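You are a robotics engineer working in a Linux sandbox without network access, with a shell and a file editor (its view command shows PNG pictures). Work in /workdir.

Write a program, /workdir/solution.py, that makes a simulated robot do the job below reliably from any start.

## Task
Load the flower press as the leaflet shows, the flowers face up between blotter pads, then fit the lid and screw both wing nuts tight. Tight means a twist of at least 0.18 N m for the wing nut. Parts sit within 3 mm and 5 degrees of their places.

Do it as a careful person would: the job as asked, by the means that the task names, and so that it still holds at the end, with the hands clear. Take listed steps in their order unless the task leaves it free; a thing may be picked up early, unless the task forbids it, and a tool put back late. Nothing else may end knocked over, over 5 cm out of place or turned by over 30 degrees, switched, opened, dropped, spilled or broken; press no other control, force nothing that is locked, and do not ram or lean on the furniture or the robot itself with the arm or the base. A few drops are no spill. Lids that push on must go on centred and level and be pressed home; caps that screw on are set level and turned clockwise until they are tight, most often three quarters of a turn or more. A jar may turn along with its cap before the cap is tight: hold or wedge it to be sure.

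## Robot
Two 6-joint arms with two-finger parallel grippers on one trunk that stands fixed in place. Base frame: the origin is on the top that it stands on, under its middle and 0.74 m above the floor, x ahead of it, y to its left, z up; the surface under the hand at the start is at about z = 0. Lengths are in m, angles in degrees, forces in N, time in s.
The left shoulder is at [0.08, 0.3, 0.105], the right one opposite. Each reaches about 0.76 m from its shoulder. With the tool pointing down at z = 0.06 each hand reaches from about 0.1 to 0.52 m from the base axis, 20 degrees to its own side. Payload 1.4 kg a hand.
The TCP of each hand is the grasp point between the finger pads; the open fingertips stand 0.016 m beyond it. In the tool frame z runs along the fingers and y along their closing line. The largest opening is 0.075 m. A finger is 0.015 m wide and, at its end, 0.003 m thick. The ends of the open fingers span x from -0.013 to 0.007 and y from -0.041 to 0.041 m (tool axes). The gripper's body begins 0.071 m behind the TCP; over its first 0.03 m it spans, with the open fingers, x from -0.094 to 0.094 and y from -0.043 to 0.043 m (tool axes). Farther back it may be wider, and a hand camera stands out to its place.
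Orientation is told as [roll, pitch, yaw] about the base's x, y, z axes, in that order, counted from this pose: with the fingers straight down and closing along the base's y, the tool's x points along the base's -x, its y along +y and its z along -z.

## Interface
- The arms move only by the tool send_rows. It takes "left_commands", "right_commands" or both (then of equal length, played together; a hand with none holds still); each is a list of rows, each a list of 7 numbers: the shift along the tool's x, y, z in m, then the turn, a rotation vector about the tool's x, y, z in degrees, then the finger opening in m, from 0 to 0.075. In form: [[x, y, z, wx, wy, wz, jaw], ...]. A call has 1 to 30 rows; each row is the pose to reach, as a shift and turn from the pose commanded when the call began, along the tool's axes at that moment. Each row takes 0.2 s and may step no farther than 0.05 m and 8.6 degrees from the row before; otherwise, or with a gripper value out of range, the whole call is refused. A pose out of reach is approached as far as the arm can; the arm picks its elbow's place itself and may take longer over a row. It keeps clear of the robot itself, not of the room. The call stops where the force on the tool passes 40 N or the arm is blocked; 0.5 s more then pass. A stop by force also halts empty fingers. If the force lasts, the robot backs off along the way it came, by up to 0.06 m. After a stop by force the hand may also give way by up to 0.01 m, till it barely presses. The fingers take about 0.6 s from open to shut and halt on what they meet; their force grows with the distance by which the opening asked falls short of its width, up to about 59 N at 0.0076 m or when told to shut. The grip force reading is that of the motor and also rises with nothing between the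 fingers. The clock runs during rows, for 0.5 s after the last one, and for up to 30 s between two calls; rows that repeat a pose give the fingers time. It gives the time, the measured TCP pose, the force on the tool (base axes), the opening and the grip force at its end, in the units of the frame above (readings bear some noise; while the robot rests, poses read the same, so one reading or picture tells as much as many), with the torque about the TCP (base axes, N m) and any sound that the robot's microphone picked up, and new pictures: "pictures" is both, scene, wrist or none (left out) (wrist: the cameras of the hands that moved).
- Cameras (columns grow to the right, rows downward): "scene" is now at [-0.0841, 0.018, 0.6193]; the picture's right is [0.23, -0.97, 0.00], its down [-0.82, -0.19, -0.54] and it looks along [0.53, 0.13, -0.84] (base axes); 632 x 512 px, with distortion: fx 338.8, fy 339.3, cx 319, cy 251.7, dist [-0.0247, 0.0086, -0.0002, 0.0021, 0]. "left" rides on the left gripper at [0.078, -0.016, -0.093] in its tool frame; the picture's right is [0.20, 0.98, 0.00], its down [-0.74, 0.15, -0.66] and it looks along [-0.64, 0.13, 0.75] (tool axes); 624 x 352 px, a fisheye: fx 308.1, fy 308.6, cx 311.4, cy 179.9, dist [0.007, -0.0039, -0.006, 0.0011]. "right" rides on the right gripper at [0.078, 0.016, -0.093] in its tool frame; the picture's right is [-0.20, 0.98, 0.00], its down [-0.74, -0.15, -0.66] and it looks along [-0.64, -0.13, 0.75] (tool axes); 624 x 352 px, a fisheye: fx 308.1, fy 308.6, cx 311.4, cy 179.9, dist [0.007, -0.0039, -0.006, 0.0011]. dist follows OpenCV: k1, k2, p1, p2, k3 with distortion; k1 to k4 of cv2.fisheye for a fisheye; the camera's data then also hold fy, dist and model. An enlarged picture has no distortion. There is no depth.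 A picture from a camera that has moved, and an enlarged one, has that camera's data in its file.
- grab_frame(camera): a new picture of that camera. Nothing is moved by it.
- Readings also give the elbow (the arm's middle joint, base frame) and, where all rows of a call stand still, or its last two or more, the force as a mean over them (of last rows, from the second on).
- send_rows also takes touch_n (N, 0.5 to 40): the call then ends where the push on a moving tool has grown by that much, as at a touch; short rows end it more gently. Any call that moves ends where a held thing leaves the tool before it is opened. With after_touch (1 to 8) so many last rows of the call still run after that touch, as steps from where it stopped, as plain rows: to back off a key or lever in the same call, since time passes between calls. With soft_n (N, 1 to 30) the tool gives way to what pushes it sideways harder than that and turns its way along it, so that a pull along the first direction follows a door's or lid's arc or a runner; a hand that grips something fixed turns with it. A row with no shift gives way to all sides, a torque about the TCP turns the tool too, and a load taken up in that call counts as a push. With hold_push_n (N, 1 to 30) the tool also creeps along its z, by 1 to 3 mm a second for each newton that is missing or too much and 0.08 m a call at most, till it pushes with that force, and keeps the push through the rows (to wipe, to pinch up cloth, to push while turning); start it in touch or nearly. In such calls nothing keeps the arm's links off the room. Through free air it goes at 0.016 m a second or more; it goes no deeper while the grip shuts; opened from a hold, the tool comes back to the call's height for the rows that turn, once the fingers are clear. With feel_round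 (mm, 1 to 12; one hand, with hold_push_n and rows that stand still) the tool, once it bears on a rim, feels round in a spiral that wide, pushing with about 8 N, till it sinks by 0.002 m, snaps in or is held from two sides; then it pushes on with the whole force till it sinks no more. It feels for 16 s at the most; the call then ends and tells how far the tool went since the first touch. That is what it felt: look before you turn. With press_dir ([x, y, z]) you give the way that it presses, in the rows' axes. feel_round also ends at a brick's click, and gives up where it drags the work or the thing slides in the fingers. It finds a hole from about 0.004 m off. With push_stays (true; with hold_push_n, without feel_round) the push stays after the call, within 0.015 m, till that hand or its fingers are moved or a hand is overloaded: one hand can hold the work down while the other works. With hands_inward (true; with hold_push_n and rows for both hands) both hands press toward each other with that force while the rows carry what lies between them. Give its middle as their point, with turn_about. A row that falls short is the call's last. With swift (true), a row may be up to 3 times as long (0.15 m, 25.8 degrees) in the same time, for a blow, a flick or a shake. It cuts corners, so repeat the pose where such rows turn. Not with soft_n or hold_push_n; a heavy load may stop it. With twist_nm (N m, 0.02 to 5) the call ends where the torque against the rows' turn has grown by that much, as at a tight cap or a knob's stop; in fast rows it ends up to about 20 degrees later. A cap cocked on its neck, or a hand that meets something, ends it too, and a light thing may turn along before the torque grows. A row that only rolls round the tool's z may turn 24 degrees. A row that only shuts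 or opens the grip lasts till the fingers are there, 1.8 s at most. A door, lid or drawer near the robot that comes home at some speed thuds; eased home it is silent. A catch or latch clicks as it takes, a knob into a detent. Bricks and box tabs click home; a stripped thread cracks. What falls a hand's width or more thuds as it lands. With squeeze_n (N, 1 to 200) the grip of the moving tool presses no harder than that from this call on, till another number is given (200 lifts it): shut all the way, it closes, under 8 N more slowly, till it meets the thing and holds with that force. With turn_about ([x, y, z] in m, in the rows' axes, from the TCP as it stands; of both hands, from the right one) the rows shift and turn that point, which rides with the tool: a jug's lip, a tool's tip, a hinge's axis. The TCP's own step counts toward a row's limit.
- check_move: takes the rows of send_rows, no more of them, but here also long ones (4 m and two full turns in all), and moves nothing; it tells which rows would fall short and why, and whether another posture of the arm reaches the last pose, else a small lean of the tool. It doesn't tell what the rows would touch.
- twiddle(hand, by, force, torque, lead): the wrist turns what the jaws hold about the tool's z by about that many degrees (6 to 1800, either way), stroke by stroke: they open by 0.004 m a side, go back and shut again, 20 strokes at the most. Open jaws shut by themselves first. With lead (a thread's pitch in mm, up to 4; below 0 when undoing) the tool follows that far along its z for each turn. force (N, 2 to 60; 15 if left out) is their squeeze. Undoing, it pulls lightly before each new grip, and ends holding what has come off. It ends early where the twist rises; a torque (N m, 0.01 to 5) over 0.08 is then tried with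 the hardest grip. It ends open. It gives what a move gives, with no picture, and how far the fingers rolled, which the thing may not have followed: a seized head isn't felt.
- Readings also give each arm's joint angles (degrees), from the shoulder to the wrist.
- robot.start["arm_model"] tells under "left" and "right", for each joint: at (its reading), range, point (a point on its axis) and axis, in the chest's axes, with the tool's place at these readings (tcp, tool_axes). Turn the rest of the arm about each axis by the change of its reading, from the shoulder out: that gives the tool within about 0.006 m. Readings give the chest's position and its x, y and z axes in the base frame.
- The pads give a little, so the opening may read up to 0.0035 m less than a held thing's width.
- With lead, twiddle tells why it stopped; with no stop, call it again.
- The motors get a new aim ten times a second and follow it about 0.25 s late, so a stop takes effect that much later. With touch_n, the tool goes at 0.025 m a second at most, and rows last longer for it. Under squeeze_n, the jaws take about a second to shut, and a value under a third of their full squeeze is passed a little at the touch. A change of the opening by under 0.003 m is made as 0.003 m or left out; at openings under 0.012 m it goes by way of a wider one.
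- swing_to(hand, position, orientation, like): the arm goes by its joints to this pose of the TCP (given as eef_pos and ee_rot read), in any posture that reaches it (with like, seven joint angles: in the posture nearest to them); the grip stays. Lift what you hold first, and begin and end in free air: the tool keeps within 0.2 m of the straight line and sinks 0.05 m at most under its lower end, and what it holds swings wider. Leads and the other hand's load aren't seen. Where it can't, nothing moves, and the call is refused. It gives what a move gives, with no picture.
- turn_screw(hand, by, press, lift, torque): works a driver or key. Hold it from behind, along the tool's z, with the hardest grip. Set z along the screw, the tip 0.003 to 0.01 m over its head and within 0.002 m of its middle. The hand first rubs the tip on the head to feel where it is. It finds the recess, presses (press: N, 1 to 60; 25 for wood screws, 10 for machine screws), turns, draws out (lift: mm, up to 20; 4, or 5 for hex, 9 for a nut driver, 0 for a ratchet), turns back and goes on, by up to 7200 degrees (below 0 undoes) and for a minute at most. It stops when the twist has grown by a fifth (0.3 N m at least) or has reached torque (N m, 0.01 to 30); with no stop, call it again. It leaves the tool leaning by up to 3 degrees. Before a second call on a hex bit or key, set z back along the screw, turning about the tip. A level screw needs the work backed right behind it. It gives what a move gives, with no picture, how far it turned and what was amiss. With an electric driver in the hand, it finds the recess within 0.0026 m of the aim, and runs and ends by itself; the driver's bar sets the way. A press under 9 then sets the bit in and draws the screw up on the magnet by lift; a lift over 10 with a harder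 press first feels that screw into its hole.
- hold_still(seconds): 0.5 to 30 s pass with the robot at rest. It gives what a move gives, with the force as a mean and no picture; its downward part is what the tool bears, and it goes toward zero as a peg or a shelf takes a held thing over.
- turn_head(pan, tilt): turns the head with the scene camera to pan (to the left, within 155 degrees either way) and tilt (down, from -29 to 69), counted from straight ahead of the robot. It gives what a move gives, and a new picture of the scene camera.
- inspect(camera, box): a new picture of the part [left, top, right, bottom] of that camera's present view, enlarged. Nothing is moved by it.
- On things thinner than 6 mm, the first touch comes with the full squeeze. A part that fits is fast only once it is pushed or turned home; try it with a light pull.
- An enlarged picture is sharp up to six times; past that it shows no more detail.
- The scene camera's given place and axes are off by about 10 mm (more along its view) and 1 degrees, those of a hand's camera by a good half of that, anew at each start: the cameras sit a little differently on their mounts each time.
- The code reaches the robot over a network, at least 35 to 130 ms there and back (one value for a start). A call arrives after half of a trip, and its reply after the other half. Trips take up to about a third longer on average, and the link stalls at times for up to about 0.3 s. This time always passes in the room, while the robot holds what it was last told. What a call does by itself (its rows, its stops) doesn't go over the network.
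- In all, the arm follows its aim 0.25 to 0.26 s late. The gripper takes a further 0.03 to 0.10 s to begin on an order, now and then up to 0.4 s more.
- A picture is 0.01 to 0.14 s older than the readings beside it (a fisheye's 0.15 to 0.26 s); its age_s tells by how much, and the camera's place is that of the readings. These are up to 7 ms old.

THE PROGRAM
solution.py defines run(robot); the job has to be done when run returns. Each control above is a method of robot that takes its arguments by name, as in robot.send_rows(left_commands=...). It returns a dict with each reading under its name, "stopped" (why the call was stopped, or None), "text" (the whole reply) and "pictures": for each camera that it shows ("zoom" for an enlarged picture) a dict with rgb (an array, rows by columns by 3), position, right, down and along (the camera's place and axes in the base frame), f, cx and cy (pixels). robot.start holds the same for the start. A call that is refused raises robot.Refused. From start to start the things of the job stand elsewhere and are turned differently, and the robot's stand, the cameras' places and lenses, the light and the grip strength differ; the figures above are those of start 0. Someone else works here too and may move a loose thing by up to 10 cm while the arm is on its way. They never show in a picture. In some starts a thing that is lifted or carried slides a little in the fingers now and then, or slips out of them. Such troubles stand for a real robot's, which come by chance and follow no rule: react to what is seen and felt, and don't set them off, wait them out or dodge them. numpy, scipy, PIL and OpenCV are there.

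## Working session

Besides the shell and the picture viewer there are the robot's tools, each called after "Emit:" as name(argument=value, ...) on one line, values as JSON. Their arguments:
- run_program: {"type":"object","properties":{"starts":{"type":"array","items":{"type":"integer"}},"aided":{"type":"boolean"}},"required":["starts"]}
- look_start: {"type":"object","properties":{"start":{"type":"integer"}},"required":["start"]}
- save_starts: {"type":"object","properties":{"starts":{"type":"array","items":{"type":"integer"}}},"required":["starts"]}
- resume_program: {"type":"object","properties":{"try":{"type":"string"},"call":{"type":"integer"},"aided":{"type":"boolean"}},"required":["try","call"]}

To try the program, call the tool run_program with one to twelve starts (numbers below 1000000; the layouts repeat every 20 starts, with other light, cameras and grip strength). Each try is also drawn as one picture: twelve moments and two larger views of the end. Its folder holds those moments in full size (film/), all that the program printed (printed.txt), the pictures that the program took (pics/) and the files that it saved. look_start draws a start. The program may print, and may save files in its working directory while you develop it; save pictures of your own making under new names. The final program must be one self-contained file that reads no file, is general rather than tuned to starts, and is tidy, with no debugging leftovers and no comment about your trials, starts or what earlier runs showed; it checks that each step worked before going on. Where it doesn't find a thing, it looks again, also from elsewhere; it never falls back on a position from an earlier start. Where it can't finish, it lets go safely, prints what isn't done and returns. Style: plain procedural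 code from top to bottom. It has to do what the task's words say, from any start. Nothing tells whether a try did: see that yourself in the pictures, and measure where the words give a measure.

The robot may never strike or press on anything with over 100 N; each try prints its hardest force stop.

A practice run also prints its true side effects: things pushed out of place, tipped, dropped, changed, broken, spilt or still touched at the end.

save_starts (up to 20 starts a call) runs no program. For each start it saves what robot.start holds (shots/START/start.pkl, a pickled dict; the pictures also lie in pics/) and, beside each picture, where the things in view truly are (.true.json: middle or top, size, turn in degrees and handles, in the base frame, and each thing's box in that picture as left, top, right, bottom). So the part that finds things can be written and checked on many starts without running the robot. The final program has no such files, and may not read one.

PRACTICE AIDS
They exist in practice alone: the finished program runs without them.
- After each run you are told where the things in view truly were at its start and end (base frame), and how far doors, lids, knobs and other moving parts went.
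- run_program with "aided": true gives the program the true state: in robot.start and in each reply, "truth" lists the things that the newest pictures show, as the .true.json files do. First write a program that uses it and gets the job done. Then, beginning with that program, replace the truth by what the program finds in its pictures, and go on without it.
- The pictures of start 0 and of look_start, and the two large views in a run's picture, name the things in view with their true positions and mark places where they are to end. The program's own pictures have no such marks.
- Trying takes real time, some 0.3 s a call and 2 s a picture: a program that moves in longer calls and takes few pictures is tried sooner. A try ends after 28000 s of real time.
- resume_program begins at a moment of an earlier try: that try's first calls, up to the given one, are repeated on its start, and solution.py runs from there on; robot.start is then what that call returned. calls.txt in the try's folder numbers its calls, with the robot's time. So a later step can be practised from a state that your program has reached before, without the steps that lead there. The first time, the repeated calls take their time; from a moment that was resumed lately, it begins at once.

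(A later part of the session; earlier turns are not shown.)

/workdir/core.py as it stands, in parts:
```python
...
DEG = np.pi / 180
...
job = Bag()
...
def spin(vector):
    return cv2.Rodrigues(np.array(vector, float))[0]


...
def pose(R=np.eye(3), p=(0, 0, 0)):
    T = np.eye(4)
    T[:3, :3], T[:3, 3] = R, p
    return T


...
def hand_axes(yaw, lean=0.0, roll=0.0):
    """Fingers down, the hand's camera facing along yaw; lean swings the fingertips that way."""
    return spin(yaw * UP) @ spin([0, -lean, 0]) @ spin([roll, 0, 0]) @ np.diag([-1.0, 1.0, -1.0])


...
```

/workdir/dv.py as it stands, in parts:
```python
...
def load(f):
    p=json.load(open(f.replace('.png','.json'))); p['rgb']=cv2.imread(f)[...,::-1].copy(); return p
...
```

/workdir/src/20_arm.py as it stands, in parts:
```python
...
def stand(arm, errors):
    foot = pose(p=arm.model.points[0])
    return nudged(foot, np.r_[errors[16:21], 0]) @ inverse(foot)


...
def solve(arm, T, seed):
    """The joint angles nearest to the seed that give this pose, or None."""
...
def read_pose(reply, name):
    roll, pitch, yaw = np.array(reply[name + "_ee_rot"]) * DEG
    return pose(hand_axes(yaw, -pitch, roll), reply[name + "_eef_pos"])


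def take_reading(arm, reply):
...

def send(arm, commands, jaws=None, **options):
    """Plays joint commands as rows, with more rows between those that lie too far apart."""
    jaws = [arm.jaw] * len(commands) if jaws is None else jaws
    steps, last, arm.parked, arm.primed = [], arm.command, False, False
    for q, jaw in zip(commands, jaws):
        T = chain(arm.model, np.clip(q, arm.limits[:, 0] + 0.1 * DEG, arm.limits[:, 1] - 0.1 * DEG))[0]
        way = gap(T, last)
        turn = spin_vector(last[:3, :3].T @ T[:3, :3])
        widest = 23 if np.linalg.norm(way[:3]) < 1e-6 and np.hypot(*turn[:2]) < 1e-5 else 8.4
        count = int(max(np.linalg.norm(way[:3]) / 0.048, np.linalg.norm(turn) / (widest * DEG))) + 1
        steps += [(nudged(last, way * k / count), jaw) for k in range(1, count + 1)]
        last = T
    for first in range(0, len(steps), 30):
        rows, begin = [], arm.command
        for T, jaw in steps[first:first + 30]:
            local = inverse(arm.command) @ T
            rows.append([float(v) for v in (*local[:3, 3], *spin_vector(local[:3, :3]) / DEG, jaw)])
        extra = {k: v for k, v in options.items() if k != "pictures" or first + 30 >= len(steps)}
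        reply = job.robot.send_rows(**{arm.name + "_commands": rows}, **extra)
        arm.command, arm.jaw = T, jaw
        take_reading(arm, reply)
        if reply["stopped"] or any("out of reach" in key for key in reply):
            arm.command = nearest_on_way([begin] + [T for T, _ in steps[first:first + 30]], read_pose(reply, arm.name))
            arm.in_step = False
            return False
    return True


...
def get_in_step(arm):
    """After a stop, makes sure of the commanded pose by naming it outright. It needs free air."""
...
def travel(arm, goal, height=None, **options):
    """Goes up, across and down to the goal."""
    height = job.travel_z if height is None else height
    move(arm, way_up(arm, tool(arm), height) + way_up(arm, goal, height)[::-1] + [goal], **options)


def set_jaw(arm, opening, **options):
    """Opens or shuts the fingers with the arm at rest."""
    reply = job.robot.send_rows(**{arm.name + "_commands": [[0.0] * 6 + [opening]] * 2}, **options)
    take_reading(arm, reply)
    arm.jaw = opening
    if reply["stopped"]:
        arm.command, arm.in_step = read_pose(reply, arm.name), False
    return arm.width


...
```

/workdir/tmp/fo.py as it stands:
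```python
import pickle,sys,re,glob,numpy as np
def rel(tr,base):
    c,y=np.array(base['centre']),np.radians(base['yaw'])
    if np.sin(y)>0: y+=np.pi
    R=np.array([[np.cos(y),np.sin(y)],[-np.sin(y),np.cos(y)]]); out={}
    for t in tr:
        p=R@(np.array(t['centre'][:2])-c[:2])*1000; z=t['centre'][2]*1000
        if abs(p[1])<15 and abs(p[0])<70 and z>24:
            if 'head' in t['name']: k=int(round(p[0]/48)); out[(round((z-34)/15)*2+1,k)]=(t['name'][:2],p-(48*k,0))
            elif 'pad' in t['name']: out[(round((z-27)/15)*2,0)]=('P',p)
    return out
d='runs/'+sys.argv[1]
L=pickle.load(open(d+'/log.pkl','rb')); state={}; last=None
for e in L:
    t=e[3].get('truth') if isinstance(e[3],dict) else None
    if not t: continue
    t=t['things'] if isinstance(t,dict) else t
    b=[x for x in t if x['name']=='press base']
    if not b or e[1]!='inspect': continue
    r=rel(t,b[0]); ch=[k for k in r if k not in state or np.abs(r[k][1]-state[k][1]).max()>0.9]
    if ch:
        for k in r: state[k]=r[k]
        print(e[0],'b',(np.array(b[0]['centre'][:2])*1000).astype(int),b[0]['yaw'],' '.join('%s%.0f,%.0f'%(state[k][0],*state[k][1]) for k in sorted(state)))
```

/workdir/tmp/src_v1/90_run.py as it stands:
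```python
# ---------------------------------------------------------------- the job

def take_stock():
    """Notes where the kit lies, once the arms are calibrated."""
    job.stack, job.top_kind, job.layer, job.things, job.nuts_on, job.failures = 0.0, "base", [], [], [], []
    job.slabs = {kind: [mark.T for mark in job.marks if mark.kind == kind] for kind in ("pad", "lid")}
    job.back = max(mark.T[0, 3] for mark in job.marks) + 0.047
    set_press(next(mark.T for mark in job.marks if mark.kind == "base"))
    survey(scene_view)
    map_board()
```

```bash
cd /workdir; cat > tmp/cm.py <<'E'
from dv import *
d,name,a,b=sys.argv[1],sys.argv[2],int(sys.argv[3]),int(sys.argv[4])
C=sorted((pickle.load(open(f,'rb')) for f in glob.glob('runs/%s/ck_*.pkl'%d)),key=lambda c:c[0])
n0,st=[c for c in C if c[0]<a][-1]; vars(job).update(st); arm=getattr(job,name); cmd=arm.command
for n,nm,kw,r in pickle.load(open('runs/%s/log.pkl'%d,'rb')):
    if n<=n0 or n>b: continue
    if nm=='swing_to' and kw['hand']==name:
        o=np.array(kw['orientation'])*DEG; cmd=pose(hand_axes(o[2],-o[1],o[0]),kw['position'])
    if name+'_commands' not in kw: continue
    Ts=[cmd@pose(spin(np.array(row[3:6])*DEG),row[:3]) for row in kw[name+'_commands']]
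    take_reading(arm,r); cmd=read_pose(r,name) if r['stopped'] else Ts[-1]
    if n>=a:
        q=[solve(arm.model,T,arm.motor) for T in Ts[-2:]]
        print(n,len(Ts),'motor',(arm.motor/DEG).round(1),'lead',((q[0]-arm.motor)/DEG).round(1),'rest',((q[1]-arm.motor)/DEG).round(1),r[name+'_contact_force'],r[name+'_wrist_torque'], bool(r['stopped']) or '')
E
python3 tmp/cm.py 039_start24 right 96 182
```

```text
97 18 motor [ 15.6 -11.8 131.5  59.3  93.5  23.8] lead [ 1.5 -0.   1.1 -0.6  1.   1.5] rest [ 0.9 -1.6  0.2  0.5  0.   0.5] [2.3, -0.3, -0.8] [0.0, 0.01, 0.05] 
99 27 motor [ 32.8 -14.1 133.4  59.7  93.3 -48.3] lead [ 1.8  0.3  1.  -0.6  1.1  1.6] rest [ 1.1 -1.2 -0.1  0.3  0.2  0.5] [1.7, -0.7, -0.6] [0.04, 0.06, -0.01] 
101 19 motor [ 32.9 -11.9 138.7  52.   94.2 -47.4] lead [ 1.1  0.1  1.1 -0.7  0.1  0.8] rest [ 1.1 -1.2  0.   0.2  0.1  0.8] [0.9, 0.7, -1.4] [-0.01, 0.0, 0.0] 
102 10 motor [ 33.5 -11.8 138.8  51.8  94.7 -46.9] lead [ 0.7 -0.4 -0.2  0.3 -0.1  0.5] rest [ 0.7 -0.4 -0.2  0.3 -0.1  0.5] [-0.6, -1.6, 1.2] [0.02, 0.04, 0.05] 
103 10 motor [ 33.9 -11.8 138.7  51.8  95.2 -46. ] lead [ 0.9 -0.3 -0.1  0.1  0.   0.7] rest [ 0.9 -0.3 -0.1  0.1  0.   0.7] [-0.2, 0.5, 0.1] [-0.04, 0.01, -0.03] 
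104 7 motor [ 34.3 -11.7 138.7  51.8  95.4 -45.5] lead [ 1.9 -0.4 -0.1  0.1  1.1  2.2] rest [ 0.8 -0.4 -0.1  0.1  0.1  0.8] [-1.6, 0.0, 1.5] [0.0, 0.05, -0.02] 
105 7 motor [ 34.8 -11.7 138.6  51.8  95.8 -44.3] lead [ 1.7 -0.3 -0.1  0.1  0.9  1.7] rest [ 0.6 -0.3 -0.1  0.1 -0.1  0.2] [-0.2, 0.3, 0.9] [-0.04, 0.05, -0.01] 
106 2 motor [ 34.7 -11.6 138.6  51.9  95.7 -44.3] lead [ 0.7 -0.4 -0.   0.1 -0.   0.2] rest [ 0.7 -0.4 -0.   0.1 -0.   0.2] [-1.4, -0.4, 0.3] [0.0, 0.05, -0.03] 
107 2 motor [ 34.7 -11.6 138.6  51.9  95.7 -44.3] lead [ 0.7 -0.4 -0.   0.1 -0.   0.2] rest [ 0.7 -0.4 -0.   0.1 -0.   0.2] [-4.0, -0.7, 0.3] [-0.03, 0.0, 0.0] 
108 21 motor [64.3 26.3 88.5 64.3 93.1 -3.3] lead [ 1.8  1.2  0.7 -0.8  1.   1.8] rest [ 0.6 -0.1 -0.4  0.1  0.1  0.3] [-2.1, -4.5, -1.4] [0.05, 0.01, -0.06] 
110 14 motor [65.  27.2 91.1 60.4 93.7 -2.3] lead [ 0.5  1.4  0.4 -0.6  0.3  0.2] rest [ 0.5  0.1 -0.6  0.3  0.3  0.2] [-0.2, -1.2, 0.9] [0.01, 0.04, 0.0] 
111 2 motor [65.  27.2 91.1 60.4 93.7 -2.3] lead [ 0.5  0.1 -0.6  0.3  0.3  0.2] rest [ 0.5  0.1 -0.6  0.3  0.3  0.2] [-1.1, -1.4, -0.6] [-0.01, 0.07, 0.01] 
112 6 motor [64.9 26.5 87.8 64.3 93.6 -2.3] lead [ 0.7 -1.8 -1.1  1.7  0.1  0.3] rest [ 0.7 -0.4 -0.1  0.8  0.1  0.3] [0.5, 2.4, 0.0] [0.04, -0.04, -0.02] 
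114 19 motor [-16.3   8.5  80.2  74.9  94.9  -2.7] lead [-0.9 -0.2 -0.2  1.4  0.7  0.8] rest [ 0.2 -1.6  0.7  0.5 -0.3 -0.6] [0.5, -0.8, -0.3] [-0.01, -0.03, -0.04] 
146 18 motor [10.4 48.3 52.6 77.7 93.7 -2.5] lead [ 1.9 -1.8  3.9 -2.   1.   1.1] rest [ 0.7 -3.2  2.9 -1.2  0.  -0.3] [-2.0, 0.4, -0.4] [-0.01, 0.02, 0.0] 
148 21 motor [ 4.1 36.4 72.  69.4 93.7 81.4] lead [ 1.9 -0.5  3.1 -1.6  0.9  1. ] rest [ 0.6 -1.8  2.  -0.6 -0.  -0.3] [0.9, 1.2, 1.2] [-0.01, -0.01, 0.0] 
150 17 motor [ 4.8 36.8 77.1 62.8 94.3 82.2] lead [ 0.6 -0.9  2.9 -1.3  0.1 -0.3] rest [ 0.6 -0.9  1.7 -0.2  0.1 -0.3] [-4.6, 0.7, -0.1] [0.04, 0.01, -0.03] 
151 10 motor [ 4.8 37.3 76.4 62.8 94.3 82.2] lead [ 0.7 -1.   3.4 -0.2  0.1 -0. ] rest [ 0.7 -1.   2.2 -0.2  0.1 -0. ] [-6.1, 0.1, 0.1] [0.02, -0.03, 0.03] 
152 11 motor [ 3.7 37.4 54.8 84.5 94.3 81.9] lead [ 0.1 -3.4  0.6  1.2  0.  -1.3] rest [ 1.3 -2.3  1.8  0.   0.  -0.2] [-0.9, -0.5, -1.9] [0.03, -0.06, 0.04] 
153 16 motor [-16.5   8.5  80.7  74.4  94.9  -3.1] lead [-0.6 -3.   1.7 -0.8 -0.6 -2. ] rest [ 0.6 -1.9  0.5  0.3 -0.6 -0.9] [1.1, -0.7, 0.0] [0.01, 0.0, -0.02] 
160 18 motor [10.4 48.7 51.2 78.  93.8 -3.2] lead [ 1.9 -1.7  3.6 -1.9  0.9  1.3] rest [ 0.7 -2.8  2.4 -0.8 -0.1  0.1] [-1.5, 0.6, -1.0] [-0.01, 0.04, -0.02] 
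162 17 motor [ 5.3 43.7 62.  72.9 93.7 52.4] lead [ 1.7 -2.1  3.4 -1.7  0.8  0.8] rest [ 0.5 -3.   2.  -0.4 -0.1 -0.3] [-5.2, 0.1, -3.0] [0.04, -0.07, 0.0] 
164 10 motor [ 4.9 43.8 64.7 69.9 93.5 51.9] lead [ 2.  -2.3  4.  -2.2  1.   1.1] rest [ 0.8 -3.1  2.5 -0.8  0.1  0.1] [-2.3, 0.2, -1.8] [0.02, -0.06, 0.05] 
165 16 motor [ 5.8 44.3 67.6 66.6 94.2 53.1] lead [ 0.6 -1.5  3.9 -2.1  0.2 -0.2] rest [ 0.6 -1.5  2.2 -0.6  0.2 -0.2] [-5.6, 0.0, -0.4] [0.0, -0.05, 0.03] 
166 14 motor [ 5.4 44.1 65.6 69.4 93.7 52.2] lead [ 1.6 -2.9  3.4 -2.   0.8  0.9] rest [ 0.3 -3.6  1.7 -0.5 -0.1 -0.2] [-2.2, 0.4, -2.9] [0.02, -0.02, -0.04] 
167 14 motor [ 5.7 44.3 67.8 67.2 94.3 53.2] lead [ 0.6 -1.3  4.  -2.6  0.  -0.3] rest [ 0.6 -1.3  2.2 -1.2  0.  -0.3] [-6.5, -0.5, 1.4] [0.03, -0.15, -0.06] 
168 13 motor [ 5.  44.1 65.8 69.2 93.5 52.1] lead [ 1.7 -3.2  3.5 -1.8  0.9  0.9] rest [ 0.6 -3.7  1.7 -0.4  0.1 -0.2] [-2.7, 0.0, -2.7] [0.05, -0.01, 0.02] 
169 14 motor [ 5.7 44.2 68.  67.4 94.1 53. ] lead [ 0.6 -1.4  4.1 -2.8  0.3 -0.2] rest [ 0.6 -1.4  2.1 -1.4  0.3 -0.2] [-9.3, -0.3, -0.6] [0.03, -0.1, 0.0] 
170 13 motor [ 5.1 43.2 65.4 69.3 93.6 52.2] lead [ 1.6 -2.5  4.2 -1.8  0.9  0.7] rest [ 0.5 -2.9  2.3 -0.3 -0.  -0.3] [-5.2, -0.2, -2.6] [-0.01, -0.07, 0.0] 
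171 15 motor [ 5.6 43.4 68.4 66.6 94.3 52.8] lead [ 0.7 -1.6  4.  -1.9  0.1  0. ] rest [ 0.7 -1.6  1.9 -0.5  0.1  0. ] [-7.7, -0.5, -1.6] [0.05, -0.06, 0.0] 
172 13 motor [ 4.9 43.3 65.8 69.1 93.5 52. ] lead [ 1.8 -2.9  4.1 -1.6  1.   0.8] rest [ 0.6 -3.1  2.  -0.2  0.1 -0.2] [-2.4, 0.4, -2.1] [0.02, -0.01, 0.02] 
173 15 motor [ 5.7 43.4 68.8 66.5 94.2 52.9] lead [ 0.6 -1.7  3.9 -1.7  0.2 -0.1] rest [ 0.6 -1.7  1.7 -0.4  0.2 -0.1] [-7.8, -0.2, -2.0] [0.05, -0.03, 0.02] 
174 2 motor [ 5.7 43.5 68.5 66.6 94.1 52.8] lead [ 0.6 -1.7  1.9 -0.4  0.3 -0. ] rest [ 0.6 -1.7  1.9 -0.4  0.3 -0. ] [-0.5, 0.3, -0.4] [0.04, -0.03, 0.02] True
175 2 motor [ 5.7 43.5 68.5 66.6 94.1 52.8] lead [-0. -0.  0. -0. -0. -0.] rest [-0. -0.  0. -0. -0. -0.] [0.4, 0.1, 0.2] [0.03, 0.01, -0.01] 
176 30 motor [63.2 22.7 88.8 65.2 92.2 -4.3] lead [-0.4  0.6 -1.1 -1.1 -0.8 -1.1] rest [-0.4  0.6 -1.1 -1.1 -0.8 -1.1] [-3.7, -5.8, -2.1] [-0.12, -0.01, -0.06] 
177 7 motor [65.3 23.2 92.4 61.7 93.3 -3.4] lead [ 0.8  1.1  1.  -1.1  0.8  0.9] rest [-0.3  1.1 -1.3  0.2 -0.1 -0.1] [-3.4, -6.3, -1.6] [0.0, 0.0, 0.0] 
179 11 motor [64.8 23.4 93.5 60.3 93.  -3.3] lead [ 1.   1.3  1.2 -1.   1.   0.8] rest [-0.   1.  -1.   0.2  0.1 -0.2] [-3.7, -6.6, -1.1] [0.04, 0.0, -0.11] 
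180 14 motor [65.2 24.3 93.7 58.1 93.7 -2.8] lead [ 0.1  1.3  0.7 -1.   0.2  0.2] rest [0.1 0.9 0.7 0.1 0.2 0.2] [-1.3, -0.5, 2.3] [0.03, 0.01, 0.02] 
181 11 motor [64.6 22.6 75.5 78.2 93.8 -3.7] lead [-0.7 -0.8 -1.5  1.5 -0.  -0.9] rest [ 0.2 -1.2  0.6  0.4 -0.   0.1] [2.8, 5.6, 0.7] [0.05, 0.01, 0.02] 
```

```bash
cd /workdir; sed -i 's/^n0,st=.*/n0,st=C[0]; vars(job).update(st); arm=getattr(job,name); cmd=arm.model.home; n0=0/' tmp/cm.py; sed -i "s/, bool(r\['stopped'\]) or '')/, bool(r['stopped']) or '',[k[:50] for k in r if not k.startswith(('left_','right_','chest','head','time','stopped','truth')) and 'joints allow' not in k] or '')/; s/r\[name+'_wrist_torque'\]/''/" tmp/cm.py; python3 tmp/cm.py 039_start24 right 1 99; python3 tmp/cm.py 035_start24 right 36 95
```

```text
28 21 motor [58.5  1.7 97.9 47.9 92.2  3.2] lead [ 0.3  1.3  0.6 -0.9  0.7  0.7] rest [-0.3 -0.1 -0.5  0.1 -0.3 -0.4] [-0.4, -1.9, -1.6]   
29 14 motor [ 47.2  28.   63.5  66.5  76.5 -41.2] lead [ 0.6  1.6  0.6 -0.8  1.   0.6] rest [ 0.2  0.1 -0.4  0.2  0.2 -0.4] [-5.9, -5.6, -5.2]   
30 18 motor [ 63.6  27.   66.3  61.9 107.2  28.6] lead [ 0.6  1.8  0.2 -0.4  0.9  0.9] rest [ 0.1  0.3 -0.7  0.5  0.   0.1] [-2.9, -5.7, -3.3]   
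31 16 motor [ 45.  -29.7 121.7  47.1  76.9 -21.1] lead [ 0.3  0.7  1.  -1.4  0.8  0.5] rest [-0.2 -1.   0.2 -0.5 -0.1 -0.4] [2.0, 0.5, 0.4]   
32 19 motor [ 54.1  37.1  51.2  80.6  86.7 -48.2] lead [ 0.7  1.9  0.3 -0.9  1.2  1.1] rest [ 0.2  0.3 -0.6  0.1  0.4  0.3] [-0.6, -0.1, -0.3]   
33 16 motor [ 65.8  34.2  57.7  75.1 110.4   3.4] lead [ 0.6  1.4  0.7 -1.   1.   0.8] rest [ 0.1 -0.3 -0.1 -0.   0.1 -0.1] [0.8, 1.3, 1.6]   
34 17 motor [ 34.6  18.2  85.2  53.8  58.4 -41.3] lead [ 0.6  1.5  0.5 -0.9  1.   0.7] rest [ 0.  -0.1 -0.3  0.   0.  -0.2] [1.5, 0.6, 1.0]   
35 18 motor [ 43.4  33.9  55.5  80.4  69.5 -78.1] lead [ 0.5  1.4  0.7 -0.8  0.9  0.7] rest [-0.1 -0.2 -0.1  0.1 -0.1 -0.1] [-5.7, -4.4, -4.9]   
36 25 motor [52.9  8.3 95.3 45.3 89.8 48.2] lead [ 0.7  1.5  0.6 -1.3  1.   0.9] rest [ 0.1 -0.  -0.2 -0.4  0.1 -0. ] [1.4, 1.4, 0.7]   
37 16 motor [-16.9   8.   81.1  74.9  94.5  -4.1] lead [-0.3  0.7 -1.1  1.4  0.9 -1. ] rest [ 0.2 -0.9 -0.2  0.4 -0.  -0.1] [-0.5, 0.3, -2.5]   
97 18 motor [ 15.6 -11.8 131.5  59.3  93.5  23.8] lead [ 1.5 -0.   1.1 -0.6  1.   1.5] rest [ 0.9 -1.6  0.2  0.5  0.   0.5] [2.3, -0.3, -0.8]   
99 27 motor [ 32.8 -14.1 133.4  59.7  93.3 -48.3] lead [ 1.8  0.3  1.  -0.6  1.1  1.6] rest [ 1.1 -1.2 -0.1  0.3  0.2  0.5] [1.7, -0.7, -0.6]   
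36 25 motor [52.7  8.1 95.3 45.4 89.5 48.2] lead [ 0.6  1.5  0.7 -1.2  1.1  0.9] rest [ 0.1 -0.  -0.2 -0.3  0.1  0. ] [0.3, -1.0, -0.5]   
37 16 motor [-16.5   7.6  81.4  74.7  95.   -4.1] lead [-0.5  0.7 -1.1  1.5  0.7 -1.1] rest [ 0.  -0.8 -0.2  0.4 -0.3 -0.1] [-0.5, 0.3, -2.5]   
89 18 motor [ 17.3 -12.7 131.6  59.9  93.6  24.7] lead [ 0.3  0.8  0.9 -1.3  0.9  0.5] rest [-0.3 -0.7  0.  -0.3 -0.1 -0.5] [2.3, 1.2, -0.4]   
91 27 motor [ 32.9 -15.1 133.3  60.   93.3 -48.1] lead [ 1.2  0.9  1.  -1.4  1.1  0.7] rest [ 0.6 -0.5  0.  -0.3  0.2 -0.1] [1.3, -0.5, -1.1]   
93 24 motor [ 33.1 -12.5 138.8  51.8  94.3 -42.8] lead [-0.   1.2  0.8 -1.4 -0.  -0.3] rest [-0.  -0.1 -0.3 -0.2 -0.  -0.3] [-1.4, 0.3, -0.9]   
94 2 motor [ 33.  -12.6 138.8  51.8  94.3 -42.9] lead [ 0.  -0.1 -0.3 -0.2  0.  -0.2] rest [ 0.  -0.1 -0.3 -0.2  0.  -0.2] [-1.2, 0.7, 0.2]   
95 21 motor [64.4 24.4 90.  62.4 93.  -3.9] lead [ 0.6  1.4  0.8 -1.1  0.9  1. ] rest [-0.   0.1 -0.2  0.1 -0.   0.1] [-0.5, -1.4, -1.6]   
```

```bash
cd /workdir; python3 - <<'E'
def sub(f,a,b):
    s=open(f).read(); assert s.count(a)==1,(f,a,s.count(a)); open(f,'w').write(s.replace(a,b))
f='src/20_arm.py'
sub(f,'''def send(arm, commands,''','''def send_rows(arm, rows, **options):
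    """Plays rows with one hand. A stop sets the commands of both arms back to where they stand."""
    reply = job.robot.send_rows(**{arm.name + "_commands": rows}, **options)
    take_reading(arm, reply)
    if reply["stopped"]:
        for each in job.arms:
            each.command, each.in_step = read_pose(reply, each.name), False
    return reply


def send(arm, commands,''')
sub(f,'''        reply = job.robot.send_rows(**{arm.name + "_commands": rows}, **extra)
        arm.command, arm.jaw = T, jaw
        take_reading(arm, reply)
''','''        reply = send_rows(arm, rows, **extra)
        arm.command, arm.jaw = T, jaw
''')
sub(f,'''    reply = job.robot.send_rows(**{arm.name + "_commands": [[0.0] * 6 + [opening]] * 2}, **options)
    take_reading(arm, reply)
    arm.jaw = opening
    if reply["stopped"]:
        arm.command, arm.in_step = read_pose(reply, arm.name), False
''','''    send_rows(arm, [[0.0] * 6 + [opening]] * 2, **options)
    arm.jaw = opening
''')
sub(f,'''    height = job.travel_z if height is None else height
''','''    height = job.travel_z if height is None else height
    if arm.parked:
        get_in_step(arm)
''')
E
python3 - <<'E'
import pickle,glob,numpy as np
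for d in sorted(glob.glob('/workdir/runs/039*')):
    L=pickle.load(open(d+'/log.pkl','rb')); out=[]; last={}; st={'left':0,'right':0}
    for n,nm,kw,r in L:
        if nm!='send_rows': continue
        me='left' if 'left_commands' in kw else 'right'; o='left' if me=='right' else 'right'
        if o in last and r['stopped']: st[o]+=1
        if o in last: last[o][1]=np.array(r[o+'_eef_pos'])
        if me in last and st[me]: out.append((me[0],st[me],((last[me][1]-last[me][0])*1000).round().astype(int).tolist()))
        last[me]=[np.array(r[me+'_eef_pos'])]*2; st[me]=0
    print(d[-7:],out)
E
grep -h "low way" runs/039*/dbg.txt | awk '{print $5}' | sort | uniq -c | tr '\n' ' '; grep -h "in hand" runs/039*/dbg.txt | wc -l;  grep -h "low way" runs/035*/dbg.txt | awk '{print $5}' | sort | uniq -c| tr '\n' ' '; grep -h "width 0.03" runs/039*/dbg.txt | awk '{printf "%.1f\n",$4*1000}' | sort -n | uniq -c | tr -s ' \n' ' '; python3 tmp/fo5.py 039
```

```text
start20 [('r', 1, [1, 1, 3]), ('r', 1, [2, 0, 5]), ('l', 1, [0, 0, 0])]
start21 [('r', 1, [2, 1, 3]), ('l', 2, [0, 0, 0]), ('r', 4, [0, 1, 1])]
start22 [('r', 2, [1, 1, 2]), ('l', 1, [1, 1, 1]), ('r', 3, [1, 1, 1]), ('l', 1, [0, 0, 1])]
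start24 [('r', 2, [1, 0, 4]), ('r', 2, [0, 0, 1]), ('l', 1, [1, 1, 1]), ('r', 1, [-1, 1, -1]), ('r', 3, [-1, 0, -1])]
start25 [('r', 2, [2, 1, 3]), ('l', 2, [1, 1, 0]), ('r', 5, [0, 0, 0])]
start27 [('r', 1, [1, 1, 3]), ('l', 1, [0, 1, 1]), ('r', 5, [0, 1, 0]), ('r', 1, [0, 0, 1])]
start28 [('r', 1, [1, 0, 2]), ('r', 2, [0, 1, 1]), ('l', 1, [1, 0, 1]), ('r', 1, [0, 0, 1])]
start29 [('r', 1, [1, 0, 2]), ('l', 1, [0, 0, 0]), ('r', 2, [0, 0, 0]), ('r', 4, [0, 0, 0]), ('l', 1, [0, 0, 0])]
     39 0       8 1      12 2       3 3 98
     85 0      21 1      21 2       5 3  2 33.2 2 33.6 2 33.9 2 34.0 2 34.1 4 34.2 62 35.1 44 35.2 41 35.3 16 35.4 5 35.5 2 35.6 3 35.7 1 36.7 -1 77 first seen mean [-0.93 -0.07] sd [0.76 0.58] true mean [-0.85  0.07] [0.73 0.8 ] | est-true [-0.23 -0.17] [0.55 0.33] anch 1.0
0 20 first seen mean [-0.84 -0.12] sd [0.75 0.4 ] true mean [-1.11  0.11] [0.87 0.66] | est-true [ 0.09 -0.33] [0.58 0.42] anch 1.0
1 51 first seen mean [-0.87 -0.2 ] sd [0.93 0.58] true mean [-1.    0.17] [0.93 0.79] | est-true [ 0.03 -0.39] [0.6  0.48] anch 1.0
layer 1 true [-0.69 -0.13] [0.75 0.82] est-true [-0.34 -0.38] [0.55 0.47]
layer 3 true [-0.84  0.2 ] [0.68 0.59] est-true [ 0.16 -0.15] [0.51 0.3 ]
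layer 5 true [nan nan] [nan nan] est-true [nan nan] [nan nan]/workdir/tmp/fo5.py:27: RuntimeWarning: Mean of empty slice.
  B=A[A[:,1]==lay]; print('layer',lay,'true',B[:,6:8].mean(0),B[:,6:8].std(0),'est-true',(B[:,4:6]-B[:,6:8]).mean(0),(B[:,4:6]-B[:,6:8]).std(0))
numpy/_core/_methods.py:136: RuntimeWarning: invalid value encountered in divide
  ret = um.true_divide(
numpy/_core/_methods.py:222: RuntimeWarning: Degrees of freedom <= 0 for slice
  ret = _var(a, axis=axis, dtype=dtype, out=out, ddof=ddof,
numpy/_core/_methods.py:180: RuntimeWarning: invalid value encountered in divide
  arrmean = um.true_divide(arrmean, div, out=arrmean,
numpy/_core/_methods.py:211: RuntimeWarning: invalid value encountered in divide
  ret = um.true_divide(
```

```bash
cd /workdir; wc -l src/*.py; grep -n "def fetch_flower" -A75 src/70_flowers.py src/90_run.py | cut -c1-170
```

```text
    59 src/00_head.py
    80 src/10_geom.py
   379 src/20_arm.py
   138 src/30_cam.py
   158 src/40_edges.py
   191 src/45_small.py
   216 src/50_calib.py
   269 src/55_bench.py
   235 src/60_slabs.py
   214 src/70_flowers.py
   359 src/80_nuts.py
    65 src/90_run.py
  2363 total
src/70_flowers.py:126:def fetch_flower(flower, place):
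src/70_flowers.py-127-    """Brings a flower to its place on the pad, or first to where the left hand can take it straight.
src/70_flowers.py-128-
src/70_flowers.py-129-    Tells whether the pad is to be looked at again.
src/70_flowers.py-130-    """
src/70_flowers.py-131-    grips = [flower_grip(arm, flower, pose(p=flower.p - FLOWER_MIDDLE)) for arm in job.arms]
src/70_flowers.py-132-    grips = grips[:1] if flower.p[2] > job.top and grips[0] else grips
src/70_flowers.py-133-    arm = min(filter(None, grips), default=Bag(arm=job.left),
src/70_flowers.py-134-              key=lambda grip: grip.cost + 0.3 * (grip.arm is job.right)).arm
src/70_flowers.py-135-    dbg("flower", flower.kind, flower.p, "%.2f" % flower.score, arm.name, [g and round(float(g.cost), 1) for g in grips], len(job.things))
src/70_flowers.py-136-    try:
src/70_flowers.py-137-        park(job.right if arm is job.left else job.left)
src/70_flowers.py-138-        fit, grip = look_at_flower(arm, flower)
src/70_flowers.py-139-        approach(arm, grip, 0.0009 if is_scooping(grip) else 0.0014, 0.014)
src/70_flowers.py-140-        hold = pinch_flower(arm, fit.T)
src/70_flowers.py-141-        if is_scooping(grip):
src/70_flowers.py-142-            job.failures.append((flower.p, arm.name))
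src/70_flowers.py-143-            tip_over(arm, FLIP_LEAN, FLOWER_R)
src/70_flowers.py-144-            forget(flower)
src/70_flowers.py-145-            park(arm)
src/70_flowers.py-146-            return flower.p[2] > job.top
src/70_flowers.py-147-        forget(flower)
src/70_flowers.py-148-        if arm is job.left and tilt(hold) < 6 * DEG and tilt(grip) < 3 * DEG and not fit.face_down:
src/70_flowers.py-149-            set_flower_down(arm, flower.kind, hold, place, hand_axes(heading(job.press)), 0.0007)
src/70_flowers.py-150-            return True
src/70_flowers.py-151-        pass_flower(arm, flower.kind, hold)
src/70_flowers.py-152-        return flower.p[2] > job.top
src/70_flowers.py-153-    except Mishap as mishap:
src/70_flowers.py-154-        dbg("MISHAP", mishap)
src/70_flowers.py-155-        job.failures.append((flower.p, arm.name))
src/70_flowers.py-156-        forget(flower)
src/70_flowers.py-157-        if is_shut(arm):
src/70_flowers.py-158-            lift(arm)
src/70_flowers.py-159-            if flower_in_hand(arm, flower.kind, hold) is None:
src/70_flowers.py-160-                set_jaw(arm, FLOWER_JAW)
src/70_flowers.py-161-        put_aside(arm)
src/70_flowers.py-162-        return True
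src/70_flowers.py-163-
src/70_flowers.py-164-
src/70_flowers.py-165-def look_at_layer(colour, tolerance):
src/70_flowers.py-166-    """Looks at the top pad; gives the places that are still empty and the flowers that lie amiss."""
src/70_flowers.py-167-    view, top = look_at_press(), raised(job.press, job.stack)
src/70_flowers.py-168-    near = [spot.p for spot in spots(view, colour, top[:3, 3], (0.12, 0.12), top[2, 3] + 0.005, 0.017, 0.45)
src/70_flowers.py-169-            if np.all(np.abs(apply(inverse(top), spot.p)[:2]) < SLAB["pad"][:2])]
src/70_flowers.py-170-    bare = Bag(**vars(view))
src/70_flowers.py-171-    for p in near:
src/70_flowers.py-172-        hide(bare, flower_cloud() * 1.1 + p - FLOWER_MIDDLE)
src/70_flowers.py-173-    pad = fit_top(bare, "pad")
src/70_flowers.py-174-    dbg("pad %.2f" % pad.share, pad.count, mm(gap(pad.T, top)))
src/70_flowers.py-175-    if pad.share > 0.6:
src/70_flowers.py-176-        top = nudged(top, gap(pad.T, top) * (0.5, 0.5, 1, 0, 0, 0.5))
src/70_flowers.py-177-    places = [apply(top, (k * SPOT_PITCH, 0, 0)) for k in (-1, 1, 0)]
src/70_flowers.py-178-    job.top, job.layer, strays = top[2, 3], [], []
src/70_flowers.py-179-    hide_bolts(view, job.top + FLOWER_H)
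src/70_flowers.py-180-    for p in near:
src/70_flowers.py-181-        fit = fit_flower(view, colour, pose(p=np.r_[p[:2], job.top + LOFT]), LAID)
src/70_flowers.py-182-        flower = Bag(kind=colour, p=apply(fit.T, FLOWER_MIDDLE), score=1.0)
src/70_flowers.py-183-        off = min(apart(flower.p, place) for place in places)
src/70_flowers.py-184-        dbg("  laid %.2f %.2f" % (fit.cover, fit.snug), fit.face_down, fit.anchored, mm(apply(inverse(top), flower.p)[:2]), "tilt %.0f" % (tilt(fit.
src/70_flowers.py-185-        if off < tolerance and tilt(fit.T) < 18 * DEG and not fit.face_down:
src/70_flowers.py-186-            job.layer.append(flower)
src/70_flowers.py-187-        elif off < 0.015 or fit.cover > 0.75 and not failures_at(flower.p) > 2:
src/70_flowers.py-188-            strays.append(flower)
src/70_flowers.py-189-    job.wanted[colour] = 3 - len(job.layer)
src/70_flowers.py-190-    return [place for place in places if all(apart(flower.p, place) > 0.01 for flower in job.layer)], strays
src/70_flowers.py-191-
src/70_flowers.py-192-
src/70_flowers.py-193-def add_flowers(colour):
src/70_flowers.py-194-    """Lays three flowers of a colour on the top pad, and sets right any that lie amiss."""
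src/70_flowers.py-195-    changed, tolerance = True, 0.0014
src/70_flowers.py-196-    for _ in attempts(24, "the %s flowers could not all be laid" % colour):
src/70_flowers.py-197-        try:
src/70_flowers.py-198-            if changed:
src/70_flowers.py-199-                empty, strays = look_at_layer(colour, tolerance)
src/70_flowers.py-200-            if not empty:
src/70_flowers.py-201-                return
```

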